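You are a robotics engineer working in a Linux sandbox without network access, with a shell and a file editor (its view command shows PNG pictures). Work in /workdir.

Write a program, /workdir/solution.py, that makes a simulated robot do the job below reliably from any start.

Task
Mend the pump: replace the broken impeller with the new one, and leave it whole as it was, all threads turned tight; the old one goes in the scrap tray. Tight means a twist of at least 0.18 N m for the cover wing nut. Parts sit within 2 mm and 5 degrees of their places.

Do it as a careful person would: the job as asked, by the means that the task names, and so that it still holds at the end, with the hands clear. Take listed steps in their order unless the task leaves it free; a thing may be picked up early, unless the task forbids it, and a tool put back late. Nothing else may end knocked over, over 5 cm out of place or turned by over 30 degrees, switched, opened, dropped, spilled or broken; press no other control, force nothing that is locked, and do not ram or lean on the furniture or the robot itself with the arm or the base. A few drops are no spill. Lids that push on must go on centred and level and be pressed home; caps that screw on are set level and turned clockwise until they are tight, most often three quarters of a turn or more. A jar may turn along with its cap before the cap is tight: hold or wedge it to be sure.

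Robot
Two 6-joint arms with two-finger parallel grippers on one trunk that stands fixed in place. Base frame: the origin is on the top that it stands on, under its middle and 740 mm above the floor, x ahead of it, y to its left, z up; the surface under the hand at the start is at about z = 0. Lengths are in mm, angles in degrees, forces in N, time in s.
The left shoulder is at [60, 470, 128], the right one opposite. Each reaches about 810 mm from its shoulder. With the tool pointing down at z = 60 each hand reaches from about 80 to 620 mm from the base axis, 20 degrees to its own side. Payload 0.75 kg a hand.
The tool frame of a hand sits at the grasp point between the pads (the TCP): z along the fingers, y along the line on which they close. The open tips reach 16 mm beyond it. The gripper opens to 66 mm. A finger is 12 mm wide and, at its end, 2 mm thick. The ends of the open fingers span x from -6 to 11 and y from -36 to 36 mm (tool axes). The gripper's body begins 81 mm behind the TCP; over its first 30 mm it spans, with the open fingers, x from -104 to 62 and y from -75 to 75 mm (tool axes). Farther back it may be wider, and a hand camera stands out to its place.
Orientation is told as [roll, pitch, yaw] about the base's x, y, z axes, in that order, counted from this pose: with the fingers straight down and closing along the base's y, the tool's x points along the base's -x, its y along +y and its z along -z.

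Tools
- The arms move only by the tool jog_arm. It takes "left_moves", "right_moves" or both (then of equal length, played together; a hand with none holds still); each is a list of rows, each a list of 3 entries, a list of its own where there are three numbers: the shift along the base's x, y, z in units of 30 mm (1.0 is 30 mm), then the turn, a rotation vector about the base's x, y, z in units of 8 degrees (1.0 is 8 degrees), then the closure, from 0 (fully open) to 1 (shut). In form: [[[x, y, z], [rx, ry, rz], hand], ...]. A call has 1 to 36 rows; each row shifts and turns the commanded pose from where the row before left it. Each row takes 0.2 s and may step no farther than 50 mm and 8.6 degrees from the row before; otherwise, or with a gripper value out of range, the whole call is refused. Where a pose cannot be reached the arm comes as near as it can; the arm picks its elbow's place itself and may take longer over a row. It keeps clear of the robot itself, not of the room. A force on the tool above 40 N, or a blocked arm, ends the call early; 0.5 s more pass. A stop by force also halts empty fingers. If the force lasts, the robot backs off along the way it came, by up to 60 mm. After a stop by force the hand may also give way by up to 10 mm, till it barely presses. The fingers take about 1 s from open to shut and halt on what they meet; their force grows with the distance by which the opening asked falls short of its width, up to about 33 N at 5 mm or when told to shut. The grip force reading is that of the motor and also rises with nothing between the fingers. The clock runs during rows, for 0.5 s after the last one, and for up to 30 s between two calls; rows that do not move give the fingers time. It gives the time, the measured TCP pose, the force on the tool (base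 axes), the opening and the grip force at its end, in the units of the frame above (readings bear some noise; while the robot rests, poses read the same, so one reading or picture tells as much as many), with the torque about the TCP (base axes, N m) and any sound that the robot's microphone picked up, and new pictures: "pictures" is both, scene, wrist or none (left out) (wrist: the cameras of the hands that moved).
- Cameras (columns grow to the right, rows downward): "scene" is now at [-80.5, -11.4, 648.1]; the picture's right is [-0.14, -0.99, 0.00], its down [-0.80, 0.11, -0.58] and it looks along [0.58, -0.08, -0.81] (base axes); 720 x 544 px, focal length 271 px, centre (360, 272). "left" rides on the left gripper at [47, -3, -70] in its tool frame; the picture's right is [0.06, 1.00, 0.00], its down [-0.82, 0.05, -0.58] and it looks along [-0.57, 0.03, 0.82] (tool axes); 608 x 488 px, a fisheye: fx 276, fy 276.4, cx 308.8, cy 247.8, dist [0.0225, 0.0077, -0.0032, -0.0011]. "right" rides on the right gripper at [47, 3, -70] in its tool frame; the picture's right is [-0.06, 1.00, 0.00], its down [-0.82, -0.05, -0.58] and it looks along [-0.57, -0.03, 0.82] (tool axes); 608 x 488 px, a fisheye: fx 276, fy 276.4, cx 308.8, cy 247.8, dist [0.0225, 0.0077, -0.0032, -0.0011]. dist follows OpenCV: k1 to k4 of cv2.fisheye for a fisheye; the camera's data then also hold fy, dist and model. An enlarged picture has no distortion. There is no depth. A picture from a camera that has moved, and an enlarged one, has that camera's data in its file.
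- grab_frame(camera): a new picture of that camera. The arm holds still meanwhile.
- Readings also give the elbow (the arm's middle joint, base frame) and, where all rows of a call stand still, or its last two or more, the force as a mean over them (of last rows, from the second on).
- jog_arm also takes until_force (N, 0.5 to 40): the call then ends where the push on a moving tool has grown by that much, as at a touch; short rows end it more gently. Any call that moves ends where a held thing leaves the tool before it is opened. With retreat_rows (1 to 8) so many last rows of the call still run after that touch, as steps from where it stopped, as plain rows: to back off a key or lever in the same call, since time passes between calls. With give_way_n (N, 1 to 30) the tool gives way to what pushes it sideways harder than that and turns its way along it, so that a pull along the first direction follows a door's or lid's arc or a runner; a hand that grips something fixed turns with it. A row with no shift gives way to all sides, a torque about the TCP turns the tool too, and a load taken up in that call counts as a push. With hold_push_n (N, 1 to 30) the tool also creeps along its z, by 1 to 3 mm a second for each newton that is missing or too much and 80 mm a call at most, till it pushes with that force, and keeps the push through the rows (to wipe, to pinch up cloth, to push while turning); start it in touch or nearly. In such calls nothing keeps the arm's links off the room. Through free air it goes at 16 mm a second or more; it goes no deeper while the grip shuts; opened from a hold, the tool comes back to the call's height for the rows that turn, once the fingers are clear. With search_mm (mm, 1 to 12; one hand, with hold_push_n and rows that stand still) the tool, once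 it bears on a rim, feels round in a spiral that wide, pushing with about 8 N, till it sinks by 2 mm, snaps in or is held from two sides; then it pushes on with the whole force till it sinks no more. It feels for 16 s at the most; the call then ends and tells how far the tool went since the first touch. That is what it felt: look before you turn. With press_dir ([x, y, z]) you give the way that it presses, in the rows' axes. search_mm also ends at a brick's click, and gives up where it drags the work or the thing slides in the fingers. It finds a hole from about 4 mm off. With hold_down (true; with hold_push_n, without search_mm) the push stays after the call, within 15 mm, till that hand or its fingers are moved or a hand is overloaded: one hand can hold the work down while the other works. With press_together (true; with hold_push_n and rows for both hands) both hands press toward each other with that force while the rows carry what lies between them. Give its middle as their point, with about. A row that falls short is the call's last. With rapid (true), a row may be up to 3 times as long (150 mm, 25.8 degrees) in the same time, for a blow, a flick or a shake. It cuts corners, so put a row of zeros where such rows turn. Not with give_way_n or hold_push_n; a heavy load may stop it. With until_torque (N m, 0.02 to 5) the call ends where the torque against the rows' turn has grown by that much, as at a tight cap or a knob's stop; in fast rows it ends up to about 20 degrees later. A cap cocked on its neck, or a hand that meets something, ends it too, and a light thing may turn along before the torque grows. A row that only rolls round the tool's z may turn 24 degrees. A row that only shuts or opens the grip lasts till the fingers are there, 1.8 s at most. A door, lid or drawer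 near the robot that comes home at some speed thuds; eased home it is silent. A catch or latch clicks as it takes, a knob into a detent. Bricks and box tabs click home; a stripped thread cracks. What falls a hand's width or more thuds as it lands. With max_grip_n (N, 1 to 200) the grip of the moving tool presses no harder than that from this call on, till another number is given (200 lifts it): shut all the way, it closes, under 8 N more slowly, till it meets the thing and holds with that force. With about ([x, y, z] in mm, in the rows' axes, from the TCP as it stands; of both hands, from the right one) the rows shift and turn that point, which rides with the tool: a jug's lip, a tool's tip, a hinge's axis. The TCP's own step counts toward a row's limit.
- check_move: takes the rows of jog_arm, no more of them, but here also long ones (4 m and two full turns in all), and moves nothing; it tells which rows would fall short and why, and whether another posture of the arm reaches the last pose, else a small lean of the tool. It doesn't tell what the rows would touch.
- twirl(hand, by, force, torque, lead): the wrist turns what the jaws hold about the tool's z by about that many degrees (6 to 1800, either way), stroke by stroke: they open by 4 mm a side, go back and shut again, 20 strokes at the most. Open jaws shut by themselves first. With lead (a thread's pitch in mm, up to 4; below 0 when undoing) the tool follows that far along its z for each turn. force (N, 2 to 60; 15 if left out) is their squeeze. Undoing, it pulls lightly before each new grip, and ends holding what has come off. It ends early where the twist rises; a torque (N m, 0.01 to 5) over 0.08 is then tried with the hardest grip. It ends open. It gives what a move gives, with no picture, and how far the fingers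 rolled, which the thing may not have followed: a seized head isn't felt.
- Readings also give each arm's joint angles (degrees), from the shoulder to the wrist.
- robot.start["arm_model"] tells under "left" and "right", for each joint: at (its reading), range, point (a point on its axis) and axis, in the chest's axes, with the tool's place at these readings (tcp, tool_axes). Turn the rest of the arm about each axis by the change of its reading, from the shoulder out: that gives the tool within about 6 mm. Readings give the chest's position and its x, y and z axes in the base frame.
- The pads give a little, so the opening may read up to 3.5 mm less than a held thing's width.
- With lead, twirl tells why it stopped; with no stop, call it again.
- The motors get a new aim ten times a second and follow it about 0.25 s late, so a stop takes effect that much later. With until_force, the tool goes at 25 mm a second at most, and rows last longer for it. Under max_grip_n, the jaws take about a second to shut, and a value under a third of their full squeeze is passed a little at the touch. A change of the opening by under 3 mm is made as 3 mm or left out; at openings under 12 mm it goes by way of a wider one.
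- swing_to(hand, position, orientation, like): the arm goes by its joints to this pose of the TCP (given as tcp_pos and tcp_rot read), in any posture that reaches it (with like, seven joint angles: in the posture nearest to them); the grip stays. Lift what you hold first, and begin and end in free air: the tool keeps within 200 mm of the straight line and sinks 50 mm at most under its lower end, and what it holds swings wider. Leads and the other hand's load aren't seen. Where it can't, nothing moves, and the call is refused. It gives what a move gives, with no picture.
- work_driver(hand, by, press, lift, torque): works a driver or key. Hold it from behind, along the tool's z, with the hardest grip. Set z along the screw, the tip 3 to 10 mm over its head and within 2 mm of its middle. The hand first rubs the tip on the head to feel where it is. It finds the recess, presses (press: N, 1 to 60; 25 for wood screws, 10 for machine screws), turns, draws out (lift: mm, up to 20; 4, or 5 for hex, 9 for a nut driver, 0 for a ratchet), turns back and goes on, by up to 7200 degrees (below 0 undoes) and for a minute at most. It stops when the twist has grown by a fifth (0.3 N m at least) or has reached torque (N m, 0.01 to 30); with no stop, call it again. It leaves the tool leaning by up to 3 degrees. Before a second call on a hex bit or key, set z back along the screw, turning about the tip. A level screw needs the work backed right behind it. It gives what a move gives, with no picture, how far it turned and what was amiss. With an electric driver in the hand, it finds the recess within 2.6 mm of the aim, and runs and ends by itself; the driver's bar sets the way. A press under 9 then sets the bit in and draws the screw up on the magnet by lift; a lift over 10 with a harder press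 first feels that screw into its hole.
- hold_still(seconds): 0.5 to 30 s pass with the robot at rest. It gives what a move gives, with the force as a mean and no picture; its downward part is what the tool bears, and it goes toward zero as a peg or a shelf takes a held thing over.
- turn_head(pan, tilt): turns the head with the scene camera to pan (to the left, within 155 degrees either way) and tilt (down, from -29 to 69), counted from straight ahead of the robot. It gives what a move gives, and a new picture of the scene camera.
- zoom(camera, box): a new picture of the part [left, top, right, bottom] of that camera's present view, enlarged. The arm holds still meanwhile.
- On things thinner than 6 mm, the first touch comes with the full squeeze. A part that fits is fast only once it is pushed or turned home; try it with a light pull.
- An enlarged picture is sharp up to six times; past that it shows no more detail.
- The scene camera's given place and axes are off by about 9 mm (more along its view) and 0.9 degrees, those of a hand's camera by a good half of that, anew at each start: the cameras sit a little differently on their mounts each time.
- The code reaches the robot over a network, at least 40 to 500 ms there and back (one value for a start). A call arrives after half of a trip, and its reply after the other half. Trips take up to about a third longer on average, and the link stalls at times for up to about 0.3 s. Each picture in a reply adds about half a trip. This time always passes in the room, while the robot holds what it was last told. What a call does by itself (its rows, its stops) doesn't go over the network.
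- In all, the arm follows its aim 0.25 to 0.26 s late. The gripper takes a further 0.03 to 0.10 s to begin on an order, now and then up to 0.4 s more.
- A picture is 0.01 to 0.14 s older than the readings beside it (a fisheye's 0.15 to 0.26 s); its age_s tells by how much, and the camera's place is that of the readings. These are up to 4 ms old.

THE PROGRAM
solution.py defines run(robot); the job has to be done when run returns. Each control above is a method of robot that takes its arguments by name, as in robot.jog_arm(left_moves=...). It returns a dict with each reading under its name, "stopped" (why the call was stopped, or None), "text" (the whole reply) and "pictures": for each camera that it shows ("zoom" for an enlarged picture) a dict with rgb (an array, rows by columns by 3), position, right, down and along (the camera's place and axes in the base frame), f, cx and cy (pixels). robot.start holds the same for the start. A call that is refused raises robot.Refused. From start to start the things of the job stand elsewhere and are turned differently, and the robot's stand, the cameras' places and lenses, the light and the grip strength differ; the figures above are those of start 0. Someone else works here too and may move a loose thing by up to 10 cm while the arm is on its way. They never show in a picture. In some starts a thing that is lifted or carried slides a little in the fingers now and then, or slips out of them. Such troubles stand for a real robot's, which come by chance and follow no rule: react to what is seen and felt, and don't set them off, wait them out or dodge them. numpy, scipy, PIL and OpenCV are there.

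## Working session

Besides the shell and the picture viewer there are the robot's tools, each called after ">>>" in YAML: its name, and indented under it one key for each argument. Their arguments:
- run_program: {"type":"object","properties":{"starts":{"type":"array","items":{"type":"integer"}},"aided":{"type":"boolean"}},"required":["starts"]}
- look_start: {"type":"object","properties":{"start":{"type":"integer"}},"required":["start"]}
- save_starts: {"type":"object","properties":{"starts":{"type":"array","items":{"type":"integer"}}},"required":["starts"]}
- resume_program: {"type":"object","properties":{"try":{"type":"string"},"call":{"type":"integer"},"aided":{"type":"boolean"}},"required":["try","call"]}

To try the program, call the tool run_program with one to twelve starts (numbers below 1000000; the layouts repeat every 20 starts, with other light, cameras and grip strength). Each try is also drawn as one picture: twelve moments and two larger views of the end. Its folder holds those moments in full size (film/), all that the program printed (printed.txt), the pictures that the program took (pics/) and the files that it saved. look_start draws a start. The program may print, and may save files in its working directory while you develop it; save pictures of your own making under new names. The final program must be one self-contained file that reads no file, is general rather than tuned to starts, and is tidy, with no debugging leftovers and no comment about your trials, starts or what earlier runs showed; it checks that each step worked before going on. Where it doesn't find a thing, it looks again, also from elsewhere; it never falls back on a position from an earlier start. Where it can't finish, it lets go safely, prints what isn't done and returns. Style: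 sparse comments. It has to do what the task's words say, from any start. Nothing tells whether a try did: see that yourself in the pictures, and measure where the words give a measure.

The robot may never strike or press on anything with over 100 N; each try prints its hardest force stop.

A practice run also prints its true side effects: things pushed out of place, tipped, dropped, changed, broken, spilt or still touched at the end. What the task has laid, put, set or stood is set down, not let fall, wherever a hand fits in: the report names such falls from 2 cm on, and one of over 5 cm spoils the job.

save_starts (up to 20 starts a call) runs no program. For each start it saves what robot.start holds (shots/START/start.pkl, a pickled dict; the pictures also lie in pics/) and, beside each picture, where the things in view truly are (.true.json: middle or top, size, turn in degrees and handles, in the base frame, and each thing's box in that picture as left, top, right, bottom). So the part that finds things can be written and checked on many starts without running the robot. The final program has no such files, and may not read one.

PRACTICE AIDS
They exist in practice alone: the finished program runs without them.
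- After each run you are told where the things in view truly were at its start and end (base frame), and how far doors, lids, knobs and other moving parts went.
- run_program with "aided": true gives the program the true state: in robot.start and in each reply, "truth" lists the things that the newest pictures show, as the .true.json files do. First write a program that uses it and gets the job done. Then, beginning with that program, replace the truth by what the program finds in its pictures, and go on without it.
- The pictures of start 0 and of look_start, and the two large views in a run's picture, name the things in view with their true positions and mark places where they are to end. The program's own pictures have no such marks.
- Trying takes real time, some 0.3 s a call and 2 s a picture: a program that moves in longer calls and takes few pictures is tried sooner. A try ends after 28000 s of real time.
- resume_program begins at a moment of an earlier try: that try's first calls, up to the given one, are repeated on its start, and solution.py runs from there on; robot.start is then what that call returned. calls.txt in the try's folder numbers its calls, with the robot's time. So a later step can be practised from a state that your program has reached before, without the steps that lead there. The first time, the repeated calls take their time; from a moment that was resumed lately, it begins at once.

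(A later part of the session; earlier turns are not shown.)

```bash
cd /workdir; cat src/a_base.py src/b_arm.py src/x_dev.py src/y_run.py
```

```text
import itertools
import time

import cv2
import numpy as np
from scipy.optimize import least_squares
from scipy.spatial import ConvexHull
from scipy.spatial.transform import Rotation as Rot

DOWN = np.diag([-1.0, 1.0, -1.0])
JOINTS = [0, 1, 3, 4, 5, 6]
FAIR, GOOD, SURE = 0.5, 0.55, 0.8
NARROW, WIDE = (3, 2, 1.2, 0.8, 0.5), (7, 4.5, 3, 2, 1.2, 0.8, 0.5)
PICTURE_AGE = 0.35


class Failed(Exception):
    pass


class Stopped(Failed):
    pass


def norm(v):
    return float(np.linalg.norm(v))


def unit(v):
    return np.asarray(v, float) / (norm(v) + 1e-12)


def wrap(angle, period=360.0):
    return (angle + period / 2) % period - period / 2


def rot(vector):
    return cv2.Rodrigues(np.radians(np.asarray(vector, float)))[0]


def rotvec(R):
    return Rot.from_matrix(R).as_rotvec(degrees=True)


def rz(angle):
    return rot([0, 0, angle])


def turn_onto(a, b):
    axis = np.cross(unit(a), unit(b))
    return rot(unit(axis) * np.degrees(np.arctan2(norm(axis), unit(a) @ unit(b))))


def pose(p=(0, 0, 0), R=None):
    T = np.eye(4)
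    T[:3, 3] = p
    if R is not None:
        T[:3, :3] = R
    return T


def up(dz):
    return pose((0, 0, dz))


def inv(T):
    return pose(-T[:3, :3].T @ T[:3, 3], T[:3, :3].T)


def apply(T, points):
    return np.asarray(points, float) @ T[:3, :3].T + T[:3, 3]


def nudge(x):
    return pose(x[:3], rot(x[3:]))


def gap(A, B):
    return np.r_[A[:3, 3] - B[:3, 3], rotvec(A[:3, :3] @ B[:3, :3].T)]


def heading(T):
    return float(np.degrees(np.arctan2(T[1, 0] - T[0, 1], T[0, 0] + T[1, 1])))


def lean(T):
    return float(np.degrees(np.arccos(np.clip(T[2, 2], -1, 1))))


def upright(p, yaw=0.0):
    return pose(p, rz(yaw))


def spun(angle):
    return pose(R=rz(angle))


def levelled(T, pivot=0.0):
    """The same pose without its lean, which is taken out about a point on its axis."""
    return upright(apply(T, [0, 0, pivot]) - [0, 0, pivot], heading(T))


def nearest_rotation(M):
    u, _, v = np.linalg.svd(M)
    return u @ v


from a_base import *

class Chain:
    def __init__(self, model, chest):
        self.at = np.array(model['at'])[JOINTS]
        self.points = np.array(model['point'])[JOINTS] + chest
        self.axes = np.array([unit(model['axis'][j]) for j in JOINTS])
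        self.home = pose(np.array(model['tcp']) + chest, nearest_rotation(np.array(model['tool_axes']).T))

    def walk(self, q):
        T, axes, points = np.eye(4), [], []
        for axis, point, angle in zip(self.axes, self.points, q - self.at):
            axes.append(T[:3, :3] @ axis)
            points.append(apply(T, point))
            R = rot(axis * angle)
            T = T @ pose(point - R @ point, R)
        return T @ self.home, np.array(axes), np.array(points)

    def forward(self, q):
        return self.walk(q)[0]

    def jacobian(self, q, tip=(0, 0, 0)):
        T, axes, points = self.walk(q)
        return np.vstack([np.radians(np.cross(axes, apply(T, tip) - points).T), axes.T])

    def inverse(self, T, q):
        q, weight = np.array(q, float), np.array([1, 1, 1, 5, 5, 5.0])
        for _ in range(40):
            J = self.jacobian(q) * weight[:, None]
            step = np.linalg.solve(J.T @ J + 0.005 * np.eye(6), J.T @ (weight * gap(T, self.forward(q))))
            q += step * min(1, 20 / (np.abs(step).max() + 1e-9))
            if np.abs(step).max() < 2e-3:
                break
        return q


def tool_pose(spec):
    """A spec is [x, y, z, lean about x, lean about y, yaw]; its yaw counts whole turns."""
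    return pose(spec[:3], rot([spec[3], spec[4], 0]) @ rz(spec[5]) @ DOWN)


def tool_spec(T, near_yaw):
    tilt = turn_onto([0, 0, -1], T[:3, 2])
    yaw = heading(tilt.T @ T[:3, :3] @ DOWN)
    return np.r_[T[:3, 3], rotvec(tilt)[:2], near_yaw + wrap(yaw - near_yaw)]


def above(spec, height):
    return np.r_[spec[:2], spec[2] + height, spec[3:]]


class Arm:
    """One arm, driven by joint angles with its sag and friction fed forward."""

    JITTER = np.array([0.06, 0.12, 0.15, 0.11, 0.17, 0.14])
    STIFFNESS = np.array([2.3, 3.8, 6.4, 0.9, 1.5, 0.3])
    REACH = 601.0
    ROLL = 168.0

    def __init__(self, link, side):
        self.link, self.side = link, side
        start = link.robot.start
        self.chain = Chain(start['arm_model'][side], np.array([0, 0, round(start['chest position'][2])]))
        self.sign = np.sign(self.chain.axes[0, 2])
        self.shoulder = self.chain.points[1]
        self.offsets, self.base = np.zeros(6), np.zeros(3)
        self.read(start)
        self.aim, self.opening = None, 66
        self.extra_sag, self.extra_friction = np.zeros(6), np.zeros(6)

    def read(self, reply):
        """Takes in the readings; the rounded joint angles are refined by the tool's pose."""
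        R = Rot.from_euler('xyz', reply[self.side + '_tcp_rot'], degrees=True).as_matrix()
        q, weight = np.array(reply[self.side + '_joint angles'])[JOINTS], np.array([10, 10, 10, 25, 25, 25.0])
        J = self.chain.jacobian(q) * weight[:, None]
        error = weight * gap(pose(reply[self.side + '_tcp_pos'], R @ DOWN), self.chain.forward(q))
        self.q = q + np.linalg.solve(J.T @ J + 400 * np.eye(6), J.T @ error)
        self.width = reply[self.side + '_gripper_width']
        self.force = np.array(reply.get(self.side + '_mean force', reply[self.side + '_ft_force']))
        self.moment = np.array(reply[self.side + '_moment'])

    def tool(self, q=None):
        return pose(self.base) @ self.chain.forward((self.q if q is None else q) + self.offsets)

    def spec(self, q=None):
        q = self.q if q is None else q
        return tool_spec(self.tool(q), self.sign * (q[0] - q[5]))

    def bearing(self, p):
        """The yaw at which the wrist's roll is in the middle of its range, with the tool over p."""
        d = np.asarray(p)[:2] - (self.shoulder + self.base)[:2]
        return float(np.degrees(np.arctan2(d[1], d[0])))

    def stretch(self, spec):
        T = tool_pose(spec)
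        wrist = self.chain.walk(self.q)[2][4]
        return norm(apply(T, [0, 0, -norm(wrist - self.chain.forward(self.q)[:3, 3])]) - self.base - self.shoulder)

    def solve(self, spec, seed=None):
        seed = np.array(self.q if seed is None else seed)
        seed[0] = self.sign * self.bearing(spec)
        seed[5] = seed[0] - self.sign * spec[5]
        seed[2] = max(seed[2], 30)
        return self.chain.inverse(pose(-self.base) @ tool_pose(spec), seed + self.offsets) - self.offsets

    def reaches(self, spec, margin=0.0):
        if self.stretch(spec) > 612:
            return False
        q = self.solve(spec)
        points = self.chain.walk(q)[2]
        return (norm(gap(self.tool(q), tool_pose(spec))) < 0.3 and norm(points[4] - points[1]) < self.REACH - margin
                and q[2] > 12 and abs(q[5]) < self.ROLL + 3 and -100 < q[4] < 123 and -95 < q[1] < 66)

    def within_reach(self, spec):
        """The same place, with the tool leaning outward as far as the arm's length asks for."""
        out = rz(self.bearing(spec)) @ [0, -1, 0]
        for angle in range(0, 41, 2):
            leaning = np.asarray(spec, float) + np.r_[0, 0, 0, angle * out[:2], 0]
            if self.stretch(leaning) < self.REACH:
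                return leaning
        raise Failed('the %s arm does not reach that far' % self.side)

    def aim_for(self, q, sense=0.0):
        """The joints' aims at which the arm comes to rest at q; sense is the way in which each joint goes there."""
        T, _, points = self.chain.walk(q)
        elbow, wrist, tip = ([points[2], points[4], T[:3, 3]] - points[1]) @ rz(self.sign * q[0])[:, 0] / 1000
        sag = [0, -0.78 * elbow - 1.78 * wrist - 0.71 * tip, -0.38, 0, 0.8 * (wrist - tip), 0]
        friction = [0.18, 0.47 + 1.54 * wrist, 0.45, 0.17, 0.22, 0.2]
        return q + sag + self.extra_sag + sense * (friction + self.extra_friction)

    def order(self, name, aim, **arguments):
        self.aim = None
        stopped = self.link.call(name, **arguments)['stopped']
        if stopped:
            raise Stopped(stopped)
        self.aim = aim

    def jump(self, aims):
        T = self.chain.forward(aims)
        self.order('swing_to', T, hand=self.side, position=T[:3, 3].tolist(), like=np.insert(aims, 2, 0).tolist(),
                   orientation=Rot.from_matrix(T[:3, :3] @ DOWN).as_euler('xyz', degrees=True).tolist())

    def play(self, poses):
        """Sends the poses as rows."""
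        if self.aim is None:
            self.ease()
        poses = [self.aim] + poses
        steps = [gap(B, A) for A, B in zip(poses, poses[1:])] + [np.zeros(6)]
        rows = [[(d[:3] / 30).tolist(), (d[3:] / 8).tolist(), max(0.0, 1 - float(self.opening) / 66)] for d in steps]
        for k in range(0, len(rows), 36):
            self.order('jog_arm', poses[:k + 37][-1], **{self.side + '_moves': rows[k:k + 36]},
                       rapid=len(rows) > 1, pictures='none')

    def jaws(self, width):
        self.opening = width
        self.play([])

    def go(self, *specs):
        """A quick, rough move along straight lines."""
        here, q, poses = self.spec(), self.q, []
        for spec in specs:
            d = spec - here
            n = int(max(norm(d[:3]) / 28, norm(d[3:]) / 18)) + 1
            for k in range(1, n + 1):
                last, q = q, self.solve(here + d * k / n, q)
                poses.append(self.chain.forward(self.aim_for(q, np.clip(5 * (q - last), -1, 1))))
            here = here + d
        self.play(poses + poses[-1:])

    def shift(self, q, learn=False):
        """An exact move by the joints; those with nowhere to go rest in the middle of their friction."""
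        sense = np.sign(q - self.q) * (np.abs(q - self.q) > 0.02)
        before = self.q
        self.jump(self.aim_for(q, sense))
        if learn:
            note('trim', q - before, self.q - q, self.extra_sag[1:3], self.extra_friction[1:3])
            short = 0.1 * np.clip(q - self.q, -0.4, 0.4)
            self.extra_sag += short * np.abs(sense)
            self.extra_friction += short * sense

    def move(self, spec):
        self.shift(self.solve(self.within_reach(spec)))

    def glide(self, spec):
        """An exact and straight move: the friction is taken up first, so that all joints start together."""
        here, spec, sense = self.spec(), self.within_reach(spec), np.zeros(6)
        n = int(norm(spec[:3] - here[:3]) / 20) + 1
        for k in range(1, n + 1):
            q = self.solve(here + (spec - here) * k / n)
            last, sense = sense, np.clip(5 * (q - self.q), -1, 1)
            if np.abs(sense - last)[1:3].max() > 0.8:
                self.jump(self.aim_for(self.q, 0.8 * sense))
            self.jump(self.aim_for(q, sense))

    def hinged(self, q, height):
        """The joint angles at which the shoulder alone has raised the tool by this height."""
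        return q + np.eye(6)[1] * height / self.chain.jacobian(q + self.offsets)[2, 1]

    def settle(self, spec, tip=(0, 0, 0), within=(0.4, 1.0, 0.7, 1.0), tries=10):
        """Trims the pose with as few joints as help; within: sideways, height, lean, yaw."""
        goal = tool_pose(spec) @ pose(tip)
        scale, astray = np.array(within, float)[[0, 0, 1, 2, 2, 3]], 0
        for k in range(tries + 1):
            e = gap(goal, self.tool() @ pose(tip)) / scale
            miss = max(norm(e[:2]), abs(e[2]), norm(e[3:5]), abs(e[5]))
            astray += norm(e[:3] * scale[:3]) > 5
            if astray > 3:
                raise Failed('the %s arm is held back' % self.side)
            if miss < 1 + 0.06 * k or k == tries:
                self.trims = k
                note('settled', k, e * scale)
                return miss
            J = self.chain.jacobian(self.q + self.offsets, tip) / scale[:, None]
            noise = ((J * self.JITTER) ** 2).sum(0)
            best, step = np.inf, None
            for use in itertools.product((False, True), repeat=6):
                use = np.array(use)
                if use.any():
                    x = np.zeros(6)
                    x[use] = np.linalg.solve(J[:, use].T @ J[:, use] + 0.004 * np.eye(use.sum()), J[:, use].T @ e)
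                    cost = ((e - J @ x) ** 2).sum() + noise[use].sum() + 0.004 * x @ x
                    if cost < best:
                        best, step = cost, x
            self.shift(self.q + step, learn=True)

    def bear(self, force, turn=0.0, tip=(0, 0, 0)):
        """Pulls up with this force (presses down if it is negative) and turns the last joint, counter-clockwise seen
        from above. Returns the share by which the tool has yielded, 1 being as far as in free air."""
        lever, height = np.degrees(self.chain.jacobian(self.q + self.offsets, tip)[2]) / 1000, self.spec()[2]
        effort, spin = force * lever / self.STIFFNESS, np.r_[np.zeros(5), -self.sign * turn]
        self.jump(self.aim_for(self.q + spin, np.clip(10 * lever * np.sign(force) + spin, -1, 1)) + effort)
        return (self.spec()[2] - height) / (1000 * np.radians(lever) @ effort) if force else 0.0

    def roll(self, turn):
        self.bear(0, turn)

    def ease(self):
        self.bear(0)

import pickle, os, time
np.set_printoptions(suppress=True, linewidth=200, precision=2)
DEV = dict(n=0, t=0.0, views=[], truth=None)


def note(*a):
    with open('log.txt', 'a') as f:
        print('[%d %.0f]' % (DEV['n'], DEV['t']), *a, file=f)


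class Spy:
    def __init__(self, robot, start=None):
        self._robot, self.start = robot, start or robot.start

    def __getstate__(self):
        return {'start': self.start}

    def __getattr__(self, name):
        if name.startswith('_'):
        thing = getattr(self._robot, name)
        if name == 'Refused':
            return thing

        def call(**k):
            DEV['n'] += 1
            r = thing(**k)
            DEV['t'] = r.get('t', DEV['t'])
            DEV['last'] = r
            if r.get('truth'):
                DEV['truth'] = r['truth']
            if r.get('stopped'):
                note('STOPPED', name, r['stopped'])
            for line in r.get('text', '').split('\n'):
                if line and 'stops so far' not in line and 'joints allow' not in line and 'of its own' not in line and not line.startswith(('t:', 'left_', 'right_', 'chest', 'head', 'taken', 'stopped')):
                    note('TEXT', line[:200], r.get('heard'))
            return r
        return call


def keep(tag, view, **extra):
    os.makedirs('views', exist_ok=True)
    d = dict(view.__dict__)
    d.pop('image'), d.pop('_maps')
    d['blinds'] = [(s.__dict__, T) for s, T in d['blinds']]
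    d['rgb'] = cv2.imencode('.jpg', d['rgb'], [cv2.IMWRITE_JPEG_QUALITY, 96])[1]
    pickle.dump((d, extra, DEV['truth']), open('views/%04d_%s.pkl' % (DEV['n'], tag), 'wb'))
    return view


class _P(pickle.Pickler):
    def persistent_id(self, o):
        if isinstance(o, type) and globals().get(o.__name__) is o and o.__module__ == Spy.__module__:
            return o.__name__


class _U(pickle.Unpickler):
    def persistent_load(self, name):
        return globals()[name]


def checkpoint(tag, state):
    _P(open('ck_%s.pkl' % tag, 'wb'), 2).dump((DEV['n'], state))
    note('CHECKPOINT', tag)


def restore(path):
    DEV['n'], state = _U(open(path, 'rb')).load()
    return state


def run(robot):
    t0 = time.time()
    if RESUME:
        job, k = restore(RESUME); job.link.robot._robot = robot
        for h in job.hands: h.read(robot.start)
    else:
        job, k = Job(Spy(robot)), 0
    steps = job.steps(); bad = None
    for k in range(k, min(len(steps), UNTIL)):
        note('STEP', k, steps[k][0], 'wall %.0f' % (time.time() - t0))
        if not job.persist(*steps[k][1:], tries=TRIES):
            bad = steps[k][0]; break
        checkpoint('%02d' % (k + 1), (job, k + 1))
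    if bad: print('Not done:', bad)
    if FINISH:
        if bad: job.persist(lambda _: job.recover(), None, 2)
        job.persist(job.finish, None, 3)
    note('END wall %.0f' % (time.time() - t0))
```

```bash
cd /workdir; cat src/c_sight.py src/d_parts.py
```

```text
from a_base import *


class Shape:
    """The edges of a thing, and the solids that hide edges."""

    def __init__(self, step):
        self.step = step
        self.points, self.tangents = np.zeros((0, 3)), np.zeros((0, 3))
        self.faces = np.zeros((0, 2, 4))
        self.walls, self.rounds, self.hulls = [], [], []

    def _add(self, points, tangents, faces=((0, 0, 0, 1), (0, 0, 0, -1))):
        self.points, self.tangents = np.vstack([self.points, points]), np.vstack([self.tangents, tangents])
        self.faces = np.vstack([self.faces, np.tile(faces, (len(points), 1, 1))])

    def ring(self, r, z, x=0.0, y=0.0, least=20):
        a = np.linspace(0, 2 * np.pi, max(least, int(2 * np.pi * r / self.step)), endpoint=False)
        self._add(np.c_[x + r * np.cos(a), y + r * np.sin(a), z + 0 * a], np.c_[-np.sin(a), np.cos(a), 0 * a])

    def line(self, *corners, **between):
        for a, b in zip(np.array(corners[:-1], float), np.array(corners[1:], float)):
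            n = max(1, round(norm(b - a) / self.step))
            self._add(a + np.outer((np.arange(n) + 0.5) / n, b - a), np.tile(unit(b - a), (n, 1)), **between)

    def frame(self, x, y, z):
        self.line((-x, -y, z), (x, -y, z), (x, y, z), (-x, y, z), (-x, -y, z))

    def round(self, r, low, high, x=0.0, bore=0.0, outline=True):
        self.rounds.append((x, r, bore, low, high))
        if outline:
            self.walls.append((x, r, low, high))

    def hull(self, corners, outline=False):
        solid = ConvexHull(corners)
        self.hulls.append(np.unique(solid.equations.round(6), axis=0))
        for (i, k), j in np.ndenumerate(solid.neighbors if outline else []):
            if j > i and norm(solid.equations[i] - solid.equations[j]) > 1e-2:
                self.line(*solid.points[np.sort(np.delete(solid.simplices[i], k))], faces=solid.equations[[i, j]])

    def block(self, low, high, outline=False):
        self.hull(list(itertools.product(*zip(low, high))), outline)

    def edgeless(self):
        bare = Shape(self.step)
        bare.rounds, bare.hulls = self.rounds, self.hulls
        return bare

    def edges(self, eye):
        shown = (self.faces @ np.r_[eye, 1]).prod(1) < 0
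        points, tangents = [self.points[shown]], [self.tangents[shown]]
        for x, r, low, high in self.walls:
            d = eye[:2] - (x, 0)
            if norm(d) > 1.1 * r:
                n = max(2, round((high - low) / self.step))
                for side in (1, -1):
                    a = np.arctan2(d[1], d[0]) + side * np.arccos(r / norm(d))
                    z = low + (high - low) * (np.arange(n) + 0.5) / n
                    points.append(np.c_[x + r * np.cos(a) + 0 * z, r * np.sin(a) + 0 * z, z])
                    tangents.append(np.tile([0, 0, 1.0], (n, 1)))
        return np.vstack(points), np.vstack(tangents)

    def hides(self, eye, points, skin=0.25):
        d = points - eye
        d = np.where(np.abs(d) < 1e-9, 1e-9, d)
        hidden = np.zeros(len(points), bool)
        for x, r, bore, low, high in self.rounds:
            o = eye[:2] - (x, 0)
            a, b = (d[:, :2] ** 2).sum(1), d[:, :2] @ o
            root = np.sqrt(np.maximum(b * b - a * (o @ o - (r - skin) ** 2), 0))
            ends = (np.array([[low + skin], [high - skin]]) - eye[2]) / d[:, 2]
            enter = np.maximum(np.maximum((-b - root) / a, ends.min(0)), 0)
            leave = np.minimum(np.minimum((-b + root) / a, ends.max(0)), 1)
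            widest = np.maximum(a * enter ** 2 + 2 * b * enter, a * leave ** 2 + 2 * b * leave) + o @ o
            hidden |= (enter < leave) & (widest > (bore + skin) ** 2 * (bore > 0))
        for planes in self.hulls:
            rate = d @ planes[:, :3].T + 1e-12
            t = -(planes[:, :3] @ eye + planes[:, 3] + skin) / rate
            hidden |= np.where(rate < 0, t, 0).max(1).clip(0) < np.where(rate > 0, t, 1).min(1).clip(None, 1)
        return hidden


class View:
    """A picture, the pose of its camera, and the (shape, pose) pairs that stand in front of things."""

    BINS = 12

    def __init__(self, picture, T, blinds=()):
        self.T, self.rgb, self.blinds = T, picture['rgb'], list(blinds)
        self.f = np.array([picture['f'], picture.get('fy', picture['f'])])
        self.centre = np.array([picture['cx'], picture['cy']]) - 0.5
        self.dist = np.r_[np.array(picture['dist'])[::-1], 1] if picture.get('model') == 'fisheye' else None
        self.size = np.array(self.rgb.shape[1::-1])
        self.image = cv2.GaussianBlur(np.sqrt(self.rgb.astype(np.float32) + 8) * 16, (0, 0), 0.8)
        self._maps = {}

    def project(self, points):
        p = (np.asarray(points, float) - self.T[:3, 3]) @ self.T[:3, :3]
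        if self.dist is None:
            return p[..., :2] / np.maximum(p[..., 2:], 1e-3) * self.f + self.centre
        r = np.hypot(p[..., 0], p[..., 1]) + 1e-9
        t = np.minimum(np.arctan2(r, p[..., 2]), 1.5)
        return p[..., :2] * (t * np.polyval(self.dist, t * t) / r)[..., None] * self.f + self.centre

    def ray(self, pixels):
        m = (np.asarray(pixels, float) - self.centre) / self.f
        r = np.linalg.norm(m, axis=-1, keepdims=True) + 1e-9
        t = np.arctan(r)
        for _ in range(8 * (self.dist is not None)):
            t = r / np.polyval(self.dist, np.minimum(t * t, 2.2))
        return np.concatenate([m * np.sin(t) / r, np.cos(t)], -1) @ self.T[:3, :3].T

    def on_plane(self, pixels, z):
        d = self.ray(pixels)
        return self.T[:3, 3] + d * (z - self.T[2, 3]) / np.minimum(d[..., 2:], -1e-3)

    def scale(self, p):
        return self.f[0] / norm(p - self.T[:3, 3])

    def inside(self, pixels, rim=4):
        ok = ((pixels > rim) & (pixels < self.size - 1 - rim)).all(-1)
        return ok if self.dist is None else ok & (np.linalg.norm(pixels - self.centre, axis=-1) < 300 - rim)

    def clear(self, points, others=(), skin=0.25):
        """Which of these points nothing hides."""
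        seen = self.inside(self.project(points))
        for items, margin in ((others, skin), (self.blinds, -0.4)):
            for shape, T in items:
                back = inv(T)
                seen &= ~shape.hides(apply(back, self.T[:3, 3]), apply(back, points), margin)
        return seen

    def outline(self, items, others=()):
        """Visible edge points of the items, with their pixels and the edges' normals in the picture."""
        points, tangents = [], []
        for shape, T in items:
            p, t = shape.edges(apply(inv(T), self.T[:3, 3]))
            points.append(apply(T, p))
            tangents.append(t @ T[:3, :3].T)
        points, tangents = np.vstack(points), np.vstack(tangents)
        seen = self.clear(points, list(items) + list(others))
        points, pixels = points[seen], self.project(points[seen])
        along = self.project(points + 0.1 * tangents[seen]) - pixels
        along /= np.linalg.norm(along, axis=1, keepdims=True) + 1e-9
        return points, pixels, np.c_[-along[:, 1], along[:, 0]]

    def sample(self, image, pixels):
        pixels = pixels.astype(np.float32)
        return cv2.remap(image, pixels[..., 0], pixels[..., 1], cv2.INTER_LINEAR, borderMode=cv2.BORDER_REPLICATE)

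    def match(self, pixels, normals, reach):
        """For each pixel, the offset along its normal to the likeliest edge, and a weight."""
        o = np.arange(-np.ceil(reach) - 1, np.ceil(reach) + 1.01, 0.5)
        across = pixels[:, None] + o[None, :, None] * normals[:, None]
        along = np.c_[normals[:, 1], -normals[:, 0]][:, None]
        profile = sum(self.sample(self.image, across + k * along) for k in (-1, 0, 1)) / 3
        o, slope = o[2:-2], np.linalg.norm(profile[:, 3:-1] - profile[:, 1:-3], axis=2)
        peaks = np.zeros_like(slope)
        peaks[:, 1:-1] = slope[:, 1:-1] * ((slope[:, 1:-1] >= slope[:, :-2]) & (slope[:, 1:-1] > slope[:, 2:]))
        merit = np.sqrt(np.minimum(peaks, 40)) * np.exp(-0.5 * (o / (0.6 * reach)) ** 2) * (peaks > 3.5)
        rows, best = np.arange(len(slope)), np.clip(merit.argmax(1), 1, len(o) - 2)
        a, b, c = (slope[rows, best + k] for k in (-1, 0, 1))
        offset = o[best] + 0.25 * np.clip((a - c) / np.minimum(a - 2 * b + c, -1e-6), -2, 2)
        return offset, (merit.max(1) > 0) * np.minimum(b / 15, 1)

    def edge_maps(self, spread):
        """How much each pixel's surroundings look like an edge, for each direction of the edge's normal."""
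        if spread not in self._maps:
            dx, dy = cv2.Sobel(self.image, -1, 1, 0) / 8, cv2.Sobel(self.image, -1, 0, 1) / 8
            maps = []
            for a in np.arange(self.BINS) * np.pi / self.BINS:
                across = np.linalg.norm(dx * np.cos(a) + dy * np.sin(a), axis=2)
                along = np.linalg.norm(dy * np.cos(a) - dx * np.sin(a), axis=2)
                edge = np.clip((across - 2 * along - 1) / 6, 0, 1).astype(np.float32)
                maps.append(cv2.GaussianBlur(cv2.dilate(edge, np.ones((spread, spread))), (0, 0), 0.3 + spread / 3))
            self._maps[spread] = np.array(maps) - 0.5 * np.roll(maps, self.BINS // 2, 0)
        return self._maps[spread]

    def score(self, pixels, normals, spread=3):
        """The edge likeness of outlines, given as pixels of shape (tries, points, 2)."""
        bins = np.round(np.arctan2(normals[:, 1], normals[:, 0]) / np.pi * self.BINS).astype(int) % self.BINS
        at = np.clip(pixels + 0.5, 0, self.size - 1).astype(int)
        return self.edge_maps(spread)[bins, at[..., 1], at[..., 0]].mean(-1)


class Fit:
    def __init__(self, T, share=0.0, information=None):
        self.T, self.quality, self.information = T, share, information


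def quality(found):
    return found.quality


def carried(items, T):
    return [(shape, T @ local) for shape, local in items]


def fit(views, items, T, sigma, reaches=NARROW, others=(), least=50):
    """Moves a rigid group of items onto the edges in the views; sigma and the result are in the group's own axes."""
    prior, stiffness = T, np.diag(1 / np.asarray(sigma, float) ** 2)
    for reach in reaches:
        marks = []
        for view in views:
            points, pixels, normals = view.outline(carried(items, T), others)
            if len(points) > 5:
                span = max(2.0, reach * view.scale(points.mean(0)))
                offset, weight = view.match(pixels, normals, span)
                marks.append((view, apply(inv(T), points), pixels + offset[:, None] * normals, normals, weight, span))
        if not marks:
            return Fit(T)
        for _ in range(3):
            H, b, hits = np.zeros((6, 6)), stiffness @ gap(inv(prior) @ T, np.eye(4)), []
            for view, local, target, normals, weight, span in marks:
                r, *moved = (((view.project(apply(T, local + d)) - target) * normals).sum(1)
                             for d in np.vstack([np.zeros(3), 0.01 * np.eye(3)]))
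                slope = (np.array(moved) - r).T / 0.01
                J = np.hstack([slope, np.radians(np.cross(local, slope))])
                w = 16 * weight / (span ** 2 + 16 * r ** 2)
                H += J.T @ (J * w[:, None])
                b += J.T @ (w * r)
                hits.append((np.abs(r) < 0.45 * span) & (weight > 0))
            T = T @ nudge(-np.linalg.solve(H + stiffness, b))
    hits = np.concatenate(hits)
    return Fit(T, hits.sum() / max(len(hits), least), H)


def best_few(scores, places, count, apart):
    picked = []
    scores = np.array(scores, float)
    while len(picked) < count and scores.max() > 0:
        picked.append(int(scores.argmax()))
        scores[np.linalg.norm(places - places[picked[-1]], axis=1) < apart] = 0
    return picked


def slide(view, items, poses, reach, least, count=8):
    """The best of the poses, each shifted in the picture by up to reach pixels."""
    shifts, tries = np.array(list(itertools.product(np.linspace(-reach, reach, 13), repeat=2))), []
    for T in poses:
        _, pixels, normals = view.outline(carried(items, T))
        if len(pixels) > 10:
            scores = view.score(pixels + shifts[:, None], normals, 5) * min(len(pixels) / least, 1)
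            turn = turn_onto(*view.ray(pixels.mean(0) + np.array([(0, 0), shifts[scores.argmax()]])))
            tries.append((scores.max(), pose(view.T[:3, 3] - turn @ view.T[:3, 3], turn) @ T))
    return [T for _, T in sorted(tries, key=lambda one: -one[0])[:count]]


def sweep(view, items, poses, radius, count=3, others=()):
    """The best of the poses, each shifted along the table by up to radius."""
    distance = norm(poses[0][:3, 3] - view.T[:3, 3])
    grain, cells = max(0.6, 1.4 * distance / view.f[0]), int(radius / (0.1 * distance)) + 1
    half = radius / cells
    shifts = np.array(list(itertools.product(np.arange(-half, half + grain / 2, grain), repeat=2)))
    tries = []
    for T, x, y in itertools.product(poses, *[np.arange(half - radius, radius, 2 * half)] * 2):
        T = pose((x, y, 0)) @ T
        points, pixels, normals = view.outline(carried(items, T), others)
        if len(points) > 30:
            some = np.linspace(0, len(points) - 1, min(len(points), 120)).astype(int)
            slope = np.array([view.project(points[some] + d) - pixels[some] for d in np.eye(3)[:2]])
            scores = view.score(pixels[some] + np.tensordot(shifts, slope, 1), normals[some])
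            tries += [(scores[k], pose((*shifts[k], 0)) @ T) for k in best_few(scores, shifts, 2, 4 * grain)]
    if not tries:
        return []
    places = np.array([apply(T, [[12, 0, 0], [0, 0, 12]]).ravel() for _, T in tries])
    return [tries[k][1] for k in best_few([score for score, _ in tries], places, count, 6 * grain)]


def best_fit(view, items, starts, sigma, others=(), least=50):
    fits = [fit([view], items, T, sigma, NARROW, others, least) for T in starts]
    return max(fits, key=quality, default=Fit(pose()))


def scan(view, items, T, sigma, radius, turns=(0,), others=()):
    """Fits the items near T; unless that fits well, also tries them shifted and turned."""
    found = fit([view], items, T, sigma, others=others)
    if found.quality < SURE:
        starts = [found.T] + sweep(view, items, [T @ spun(angle) for angle in turns], radius, others=others)
        found = max(found, best_fit(view, items, starts, sigma, others), key=quality)
    return found


from c_sight import *


def finger_edges(width):
    s = Shape(2.0)
    for side in (1, -1):
        for chain in ([(9.24, 0.37, 14.45), (20.41, 25.4, -42)], [(10.1, 0, 9.45), (19.62, 5.78, -42)],
                      [(10.11, 0, 15.45), (-1.53, 0, 15.45), (-24.94, 6.51, -50)]):
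            s.line(*[(x, side * (width / 2 + y), z) for x, y, z in chain])
    return s


def finger_solids(width):
    tip, waist, root = (-1.5, 10.1, 0, 1.2, 15.5), (-22, 20.4, 5.7, 25.4, -42), (-28, 31, 6.5, 33, -50)
    s = Shape(1)
    for side in (1, -1):
        for cuts in ((tip, waist), (waist, root, root[:4] + (-85,))):
            s.hull([(x, side * (width / 2 + y), cut[4]) for cut in cuts for x in cut[:2] for y in cut[2:4]])
    return s


def gripper_points(width):
    """Points on the outside of the open fingers, the camera and the gripper's body."""
    y = width / 2
    cuts = ((-2, 10, y + 2, 15), (-12, 16, y + 14, -14), (-28, 31, y + 33, -45), (-28, 62, 30, -62),
            (-104, 62, 75, -81), (-104, 62, 75, -140))
    return np.array([(x, y, z) for back, front, half, z in cuts
                     for x in np.linspace(back, front, 12) for y in np.linspace(-half, half, 11)])


def body_shape():
    s = Shape(2.5)
    s.frame(79.8, 59.7, 6.3)
    for r, z in ((42.95, 56), (42.95, 105), (39.15, 105), (38.1, 104), (33.85, 100), (33.85, 58.2)):
        s.ring(r, z)
    s.round(42.95, 56, 100, bore=33.85)
    s.round(42.95, 100, 105, bore=38.4, outline=False)
    s.round(42.95, 56, 58.2, outline=False)
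    for k in (1, -1):
        s.block((k * 41, -9.9, 90), (k * 69.9, 9.9, 103.8), True)
    s.block((-35, -52, 0), (35, 45, 45))
    s.block((10, 33, 62), (36, 78, 92))
    return s


def pin_shape(low, high):
    s = Shape(0.5)
    s.ring(2.03, high)
    s.ring(2.98, high - 1.05)
    s.round(2.98, low, high - 1.05)
    return s


def tray_shape():
    s = Shape(4)
    for k in range(4):
        for half, z in ((65, 35), (62, 35), (64, 0)):
            s.line(*apply(spun(90 * k), [(half, -52, z), (half, 52, z)]))
        s.hull(apply(spun(90 * k), list(itertools.product((62, 65), (-62, 62), (0, 35)))))
    s.block((-63, -63, 0), (63, 63, 4))
    return s


def nut_shape():
    s = Shape(1)
    for r, z in ((7.82, 0), (7.82, 9.05), (3.33, 9.05)):
        s.ring(r, z)
    s.round(7.82, 0, 9.05)
    wing = ((4.8, 8.6), (11.4, 18.9), (14.6, 19.5), (17.4, 17.8), (17.9, 12.2), (11.7, 4.2), (7, 3.3))
    for k in (1, -1):
        s.hull([(k * x, y, z) for x, z in wing for y in (2, -2)], True)
    return s


def cover_shape():
    s = Shape(2)
    for r, z in ((43, 5), (16.1, 40), (11.8, 40)):
        s.ring(r, z)
    s.round(43, 0, 5, outline=False)
    s.round(16, 5, 40, bore=11.8, outline=False)
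    for k in (1, -1):
        s.line((k * 42.5, 9.8, 5), (k * 70, 9.8, 5), (k * 70, -9.8, 5), (k * 42.5, -9.8, 5))
        s.ring(3.93, 5, k * 60)
    s.block((-70, -9.8, 0), (70, 9.8, 5))
    return s


def screen_shape():
    s = Shape(1.5)
    s.ring(37.3, 2.5)
    s.ring(5.05, 24)
    s.round(37.3, 0, 2.5, outline=False)
    s.round(7.1, 2.5, 21.5)
    for count, r in ((10, 12.8), (16, 20.6), (22, 28.4)):
        for a in np.linspace(0, 2 * np.pi, count, endpoint=False):
            s.ring(2.5, 2.5, r * np.cos(a), r * np.sin(a), least=6)
    return s


def cap_shape():
    s = Shape(1)
    for r, z in ((7, 14), (8.95, 12.5), (8.95, 0)):
        s.ring(r, z)
    s.round(8.95, 0, 12.5)
    return s


def impeller_shape(vanes):
    s = Shape(1.5)
    for r, z in ((28, 2.5), (9, 24), (3.3, 24)):
        s.ring(r, z)
    s.round(28, 0, 2.5, outline=False)
    s.round(9, 2.5, 24)
    vane = [(x, y, z) for x, top in ((9, 13.7), (27.9, 11.6)) for y in (1.25, -1.25) for z in (2, top)]
    for k in range(vanes):
        s.hull(apply(spun(60 * k), vane), True)
    return s


class Thing:
    """period: the turn after which it looks the same; redness: the range of log(red / green) on its patch."""

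    redness, patch, floor, sure = (-9, 9), (0, 0), 0, 0.75

    def __init__(self):
        self.T, self.lost, self.vouched, self.decoys = pose((250, 0, 0)), True, True, []

    def items(self):
        return [(self.shape, pose())]

    def found_at(self, T):
        self.T = T

    def turns(self):
        return np.arange(0, self.period, min(20, 400 / self.radius))

    def has_its_colour(self, view, T):
        a = np.linspace(0, 2 * np.pi, 24)
        points = apply(T, np.c_[self.patch[0] * np.cos(a), self.patch[0] * np.sin(a), self.patch[1] + 0 * a])
        colour = np.log(view.sample(view.rgb, view.project(points)[None])[0] + 4.0)
        redness = (colour[:, 0] - colour[:, 1])[view.clear(points)]
        return len(redness) < 10 or self.redness[0] < np.median(redness) < self.redness[1]


class Tray(Thing):
    name, shape, radius, height, period = 'scrap tray', tray_shape(), 85, 35, 90
    redness, patch, sure = (0.5, 9), (35, 4), 0.6


class Part(Thing):
    """tip, twist, ahead: how it is gripped; entry: how far over its seat it meets its guide;
    bite: how far it goes on from there unhindered; loose: it has too much play to tell where the pump is."""

    twist, ahead, bite, loose = 0, 3.0, 4.5, False

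    def __init__(self, x=0.0, mounted=True):
        super().__init__()
        self.seat = pose((x, 0, self.level))
        self.local, self.approaches = self.seat if mounted else None, 0
        self.grasp = self.leaning_grasp(0)

    def leaning_grasp(self, angle):
        tips = pose((0, 0, self.tip + 6 * np.sin(np.radians(abs(angle)))), rot([0, angle, 0]))
        return inv(spun(self.twist) @ tips @ pose((self.ahead, 0, 15.5), DOWN))


class Nut(Part):
    name, shape, radius, height, period = 'wing nut', nut_shape(), 18, 20, 180
    level, entry, tip, opening, width, ahead, bite = 110, 8.2, 2.2, 43, 14.3, 0.1, 1.2
    thread, undone = 6.1, 0.0

    def off_the_cover(self, T):
        return up(max(self.level + 1.3 - T[2, 3], 0)) @ T


class Cover(Part):
    name, shape, radius, height, period = 'cover', cover_shape(), 70, 40, 180
    level, entry, tip, opening, width, twist = 105, 13.2, 20, 50, 31, 90


class Screen(Part):
    name, shape, radius, height, period = 'lint screen', screen_shape(), 38, 24, 180
    level, entry, tip, opening, width, loose = 100, 5, 9, 32, 12.5, True


class Cap(Part):
    name, shape, radius, height, period = 'red cap', cap_shape(), 9, 14, 1
    level, entry, tip, opening, width = 84, 8.1, 3, 30, 16.5
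    redness, patch = (0.3, 9), (7.5, 13.5)


class NewImpeller(Part):
    name, shape, radius, height, period = 'new impeller', impeller_shape(6), 28, 24, 60
    level, entry, tip, opening, width = 60, 32.1, 16, 30, 16.5
    redness, patch, floor = (-9, 0.17), (6, 24), 3


class OldImpeller(NewImpeller):
    name, shape, period = 'broken impeller', impeller_shape(0), 1
    redness = (0.05, 0.6)


class Pump(Thing):
    name, shape, radius, height, period = 'pump', body_shape(), 85, 145, 360
    stud, shaft = pin_shape(104, 118.2), pin_shape(60, 92.1)

    def __init__(self, parts):
        super().__init__()
        self.parts, self.known = parts, False

    def found_at(self, T):
        """It looks nearly alike from both ends, so it keeps the heading that is nearer to the one it had."""
        flipped = self.known and abs(wrap(heading(T) - heading(self.T))) > 90
        self.T = T @ spun(180 * flipped)

    def items(self, doubtful=None):
        mounted = [part for part in self.parts if part.local is not None]
        lid = max([part.level for part in mounted if part.radius > 35], default=0)
        return ([(self.shape, pose()), (self.shaft, pose())] + [(self.stud, pose((x, 0, 0))) for x in (60, -60)]
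                + [(part.shape.edgeless() if part.loose or part is doubtful else part.shape, part.local)
                   for part in mounted if part.level >= lid])
```

```bash
cd /workdir; cp -r src old/src_ctx8a; cat tmp/ed.py; cat tmp/xi.py; cat tmp/t2.py; cat tmp/sm.py; cat tmp/t7.py
```

```text
import re
class F:
    def __init__(s,name): s.p='/workdir/src/'+name+'.py'; s.t=open(s.p).read()
    def sub(s,a,b,n=1):
        assert s.t.count(a)>=1,('missing',a); assert n==0 or s.t.count(a)==n,('count',a,s.t.count(a)); s.t=s.t.replace(a,b); return s
    def span(s,name):
        a=s.t.index('    def %s('%name); m=re.search(r'\n+(    def |def |class )',s.t[a+5:]); return a,(a+5+m.start() if m else len(s.t.rstrip('\n')))
    def rep(s,name,new):
        a,b=s.span(name); new=new.strip('\n')
        s.t=s.t[:a]+new+s.t[b:] if new else s.t[:a].rstrip('\n')+s.t[b:]; return s
    def before(s,name,new):
        a,_=s.span(name); s.t=s.t[:a]+new.strip('\n')+'\n\n'+s.t[a:]; return s
    def save(s): open(s.p,'w').write(s.t)
import random
INJ = {}
_persist, _stance, _clearance, _outlooks, _travel, _grip, _hunt = Job.persist, Bench.stance, Bench.clearance, Bench.outlooks, Hand.travel, Job.grip, Bench.hunt
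class Enough(Exception): pass
def persist(self, step, part, tries=5):
    if not INJ:
        rng = INJ['rng'] = random.Random(repr(self.link.robot.start['left_tcp_pos']))
        INJ.update(k=-1, drop=rng.choice((7, 8, 9, 10, 11, 12, 12, 99, 99, 99)), frac=rng.choice((0, 0, .3, .6)))
        top = min(INJ['drop'], 12)
        INJ.update(lean=rng.randint(7, top), wrist=rng.randint(7, top), pump=rng.randint(1, top), tilt=rng.choice((10, 20)))
        note('INJ', {k: v for k, v in INJ.items() if k != 'rng'})
    INJ['k'] += 1
    k, rng = INJ['k'], INJ['rng']
    a = rng.uniform(0, 6.28); d = np.array([np.cos(a), np.sin(a), 0])
    if k == INJ['pump']:
        self.pump.T = upright(self.pump.T[:3, 3] + 70 * d, heading(self.pump.T) + 15); note('INJ pump', d)
    if k == INJ['wrist'] and k < 13:
        part.T = pose(70 * d) @ part.T; part.lost = True; INJ['blind'] = True; note('INJ wrist', part.name)
    INJ['leaning'] = k == INJ['lean']
    try:
        return _persist(self, step, part, 7 if k < 13 else tries)
    except Enough:
        print('gave up'); return False
def hunt(self, thing):
    try: _hunt(self, thing)
    except Failed as e:
        if 'cannot be found' in str(e):
            note('NOT FOUND', thing.name)
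            if not INJ.get('blind'): raise Enough()
        raise
    finally: INJ['blind'] = False
def stance(self, hand, part, near):
    INJ['in'] = INJ['leaning']; t = time.time()
    try:
        s = _stance(self, hand, part, near); note('stance', s, '%.1f s' % (time.time() - t)); return s
    finally: INJ['in'] = False
def clearance(self, hand, part, spec):
    c = _clearance(self, hand, part, spec)
    return min(c, -40) if INJ.get('in') and norm(spec[3:5]) < INJ['tilt'] else c
def grip(self, hand, part, T, goal):
    _grip(self, hand, part, T, goal); INJ['leaning'] = False
def outlooks(self):
    for camera, view in _outlooks(self):
        if camera is not self.head or not INJ.get('blind'): yield camera, view
def travel(self, goal, skyline=160.0):
    if self.part and INJ['k'] == INJ['drop'] and goal[2] > 120 and self.spec()[2] < 100:
        INJ['drop'] = 99; here = self.spec()
        if INJ['frac']: _travel(self, np.r_[(here + INJ['frac'] * (goal - here))[:2], 180, here[3:]])
        else: self.rise(20)
        note('INJ drop', self.part.name, self.spec()); self.jaws(self.part.opening); self.opening = 0
        raise Stopped('dropped')
    _travel(self, goal, skyline)
Job.persist, Bench.stance, Bench.clearance, Bench.outlooks, Hand.travel, Job.grip, Bench.hunt = persist, stance, clearance, outlooks, travel, grip, hunt
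import re,glob,sys,numpy as np
np.set_printoptions(suppress=True,precision=2,linewidth=200)
num=lambda s:[float(x) for x in re.findall(r'-?\d+\.?\d*(?:e-?\d+)?',s)]
for f in sorted(glob.glob('runs/%s*/log.txt'%sys.argv[1])):
    C=np.array([num(l.split('crept')[1]) for l in open(f) if 'crept' in l])
    print(f[5:17],len(C),'mean',C.mean(0),'sd',C.std(0),'max',np.abs(C).max(0))
import re,glob,sys,collections
num=lambda s:[float(x) for x in re.findall(r'-?\d+\.?\d*(?:e-?\d+)?',s)]
for f in sorted(glob.glob('runs/%s*/log.txt'%sys.argv[1])):
    L=[l.split('] ',1)[1].strip() for l in open(f) if l.startswith('[') and '] ' in l]
    g=lambda p:[l for l in L if l.startswith(p)]
    q=lambda p:min([num(l)[0] for l in g(p) if num(l)[0]>.3] or [9])
    print(f.split('/')[1][4:],'q pump %.2f part %.2f held %.2f stud %.2f'%(q('pump'),q('part'),q('held'),q('stud')),
      'app',len(g('approach')),'seatz',[round(num(l)[2],1) for l in g('seated')],'tight',[round(num(l)[0],2) for l in g('tight')],
      'tw',[num(l)[-2] for l in g('twists [')],'pull',[int(num(l)[0]) for l in g('pull')][-1:],'press',[int(num(l)[0]) for l in g('press')][-1:],
      'snd',''.join(l.split()[2][0] for l in g('TEXT heard')),'ex',len(g('examine')),'T',len(g('TROUBLE')))
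from c1 import *
import re
num=lambda s:[float(x) for x in re.findall(r'-?\d+\.?\d*(?:e-?\d+)?',s)]
for pat in sys.argv[1:]:
    D=[];W=[];M=[]
    for r in sorted(glob.glob('runs/%s_*'%pat)):
        for l in open(r+'/log.txt'):
            if '] stroke' in l: n=num(l.split('stroke')[1]);D.append(np.hypot(n[2],n[3]));W.append(n[1])
        Ts=[pickle.load(open(f,'rb'))[1] for f in sorted(glob.glob(r+'/views/*_pump.pkl'))];Ts=[e['T'] for e in Ts if e['quality']>.55]
        M.append('%.0f/%.0f'%(norm((Ts[-1]-Ts[0])[:2,3]),wrap(heading(Ts[-1])-heading(Ts[0]),180)))
    D=np.array(D);W=np.array(W);print(pat,len(D),'drift pct',np.percentile(D,[50,90,97,99,100]),'>3.5',(D>3.5).sum(),'width off',(np.abs(W-14.3)>1).sum(),'\n  pump',' '.join(M))
```

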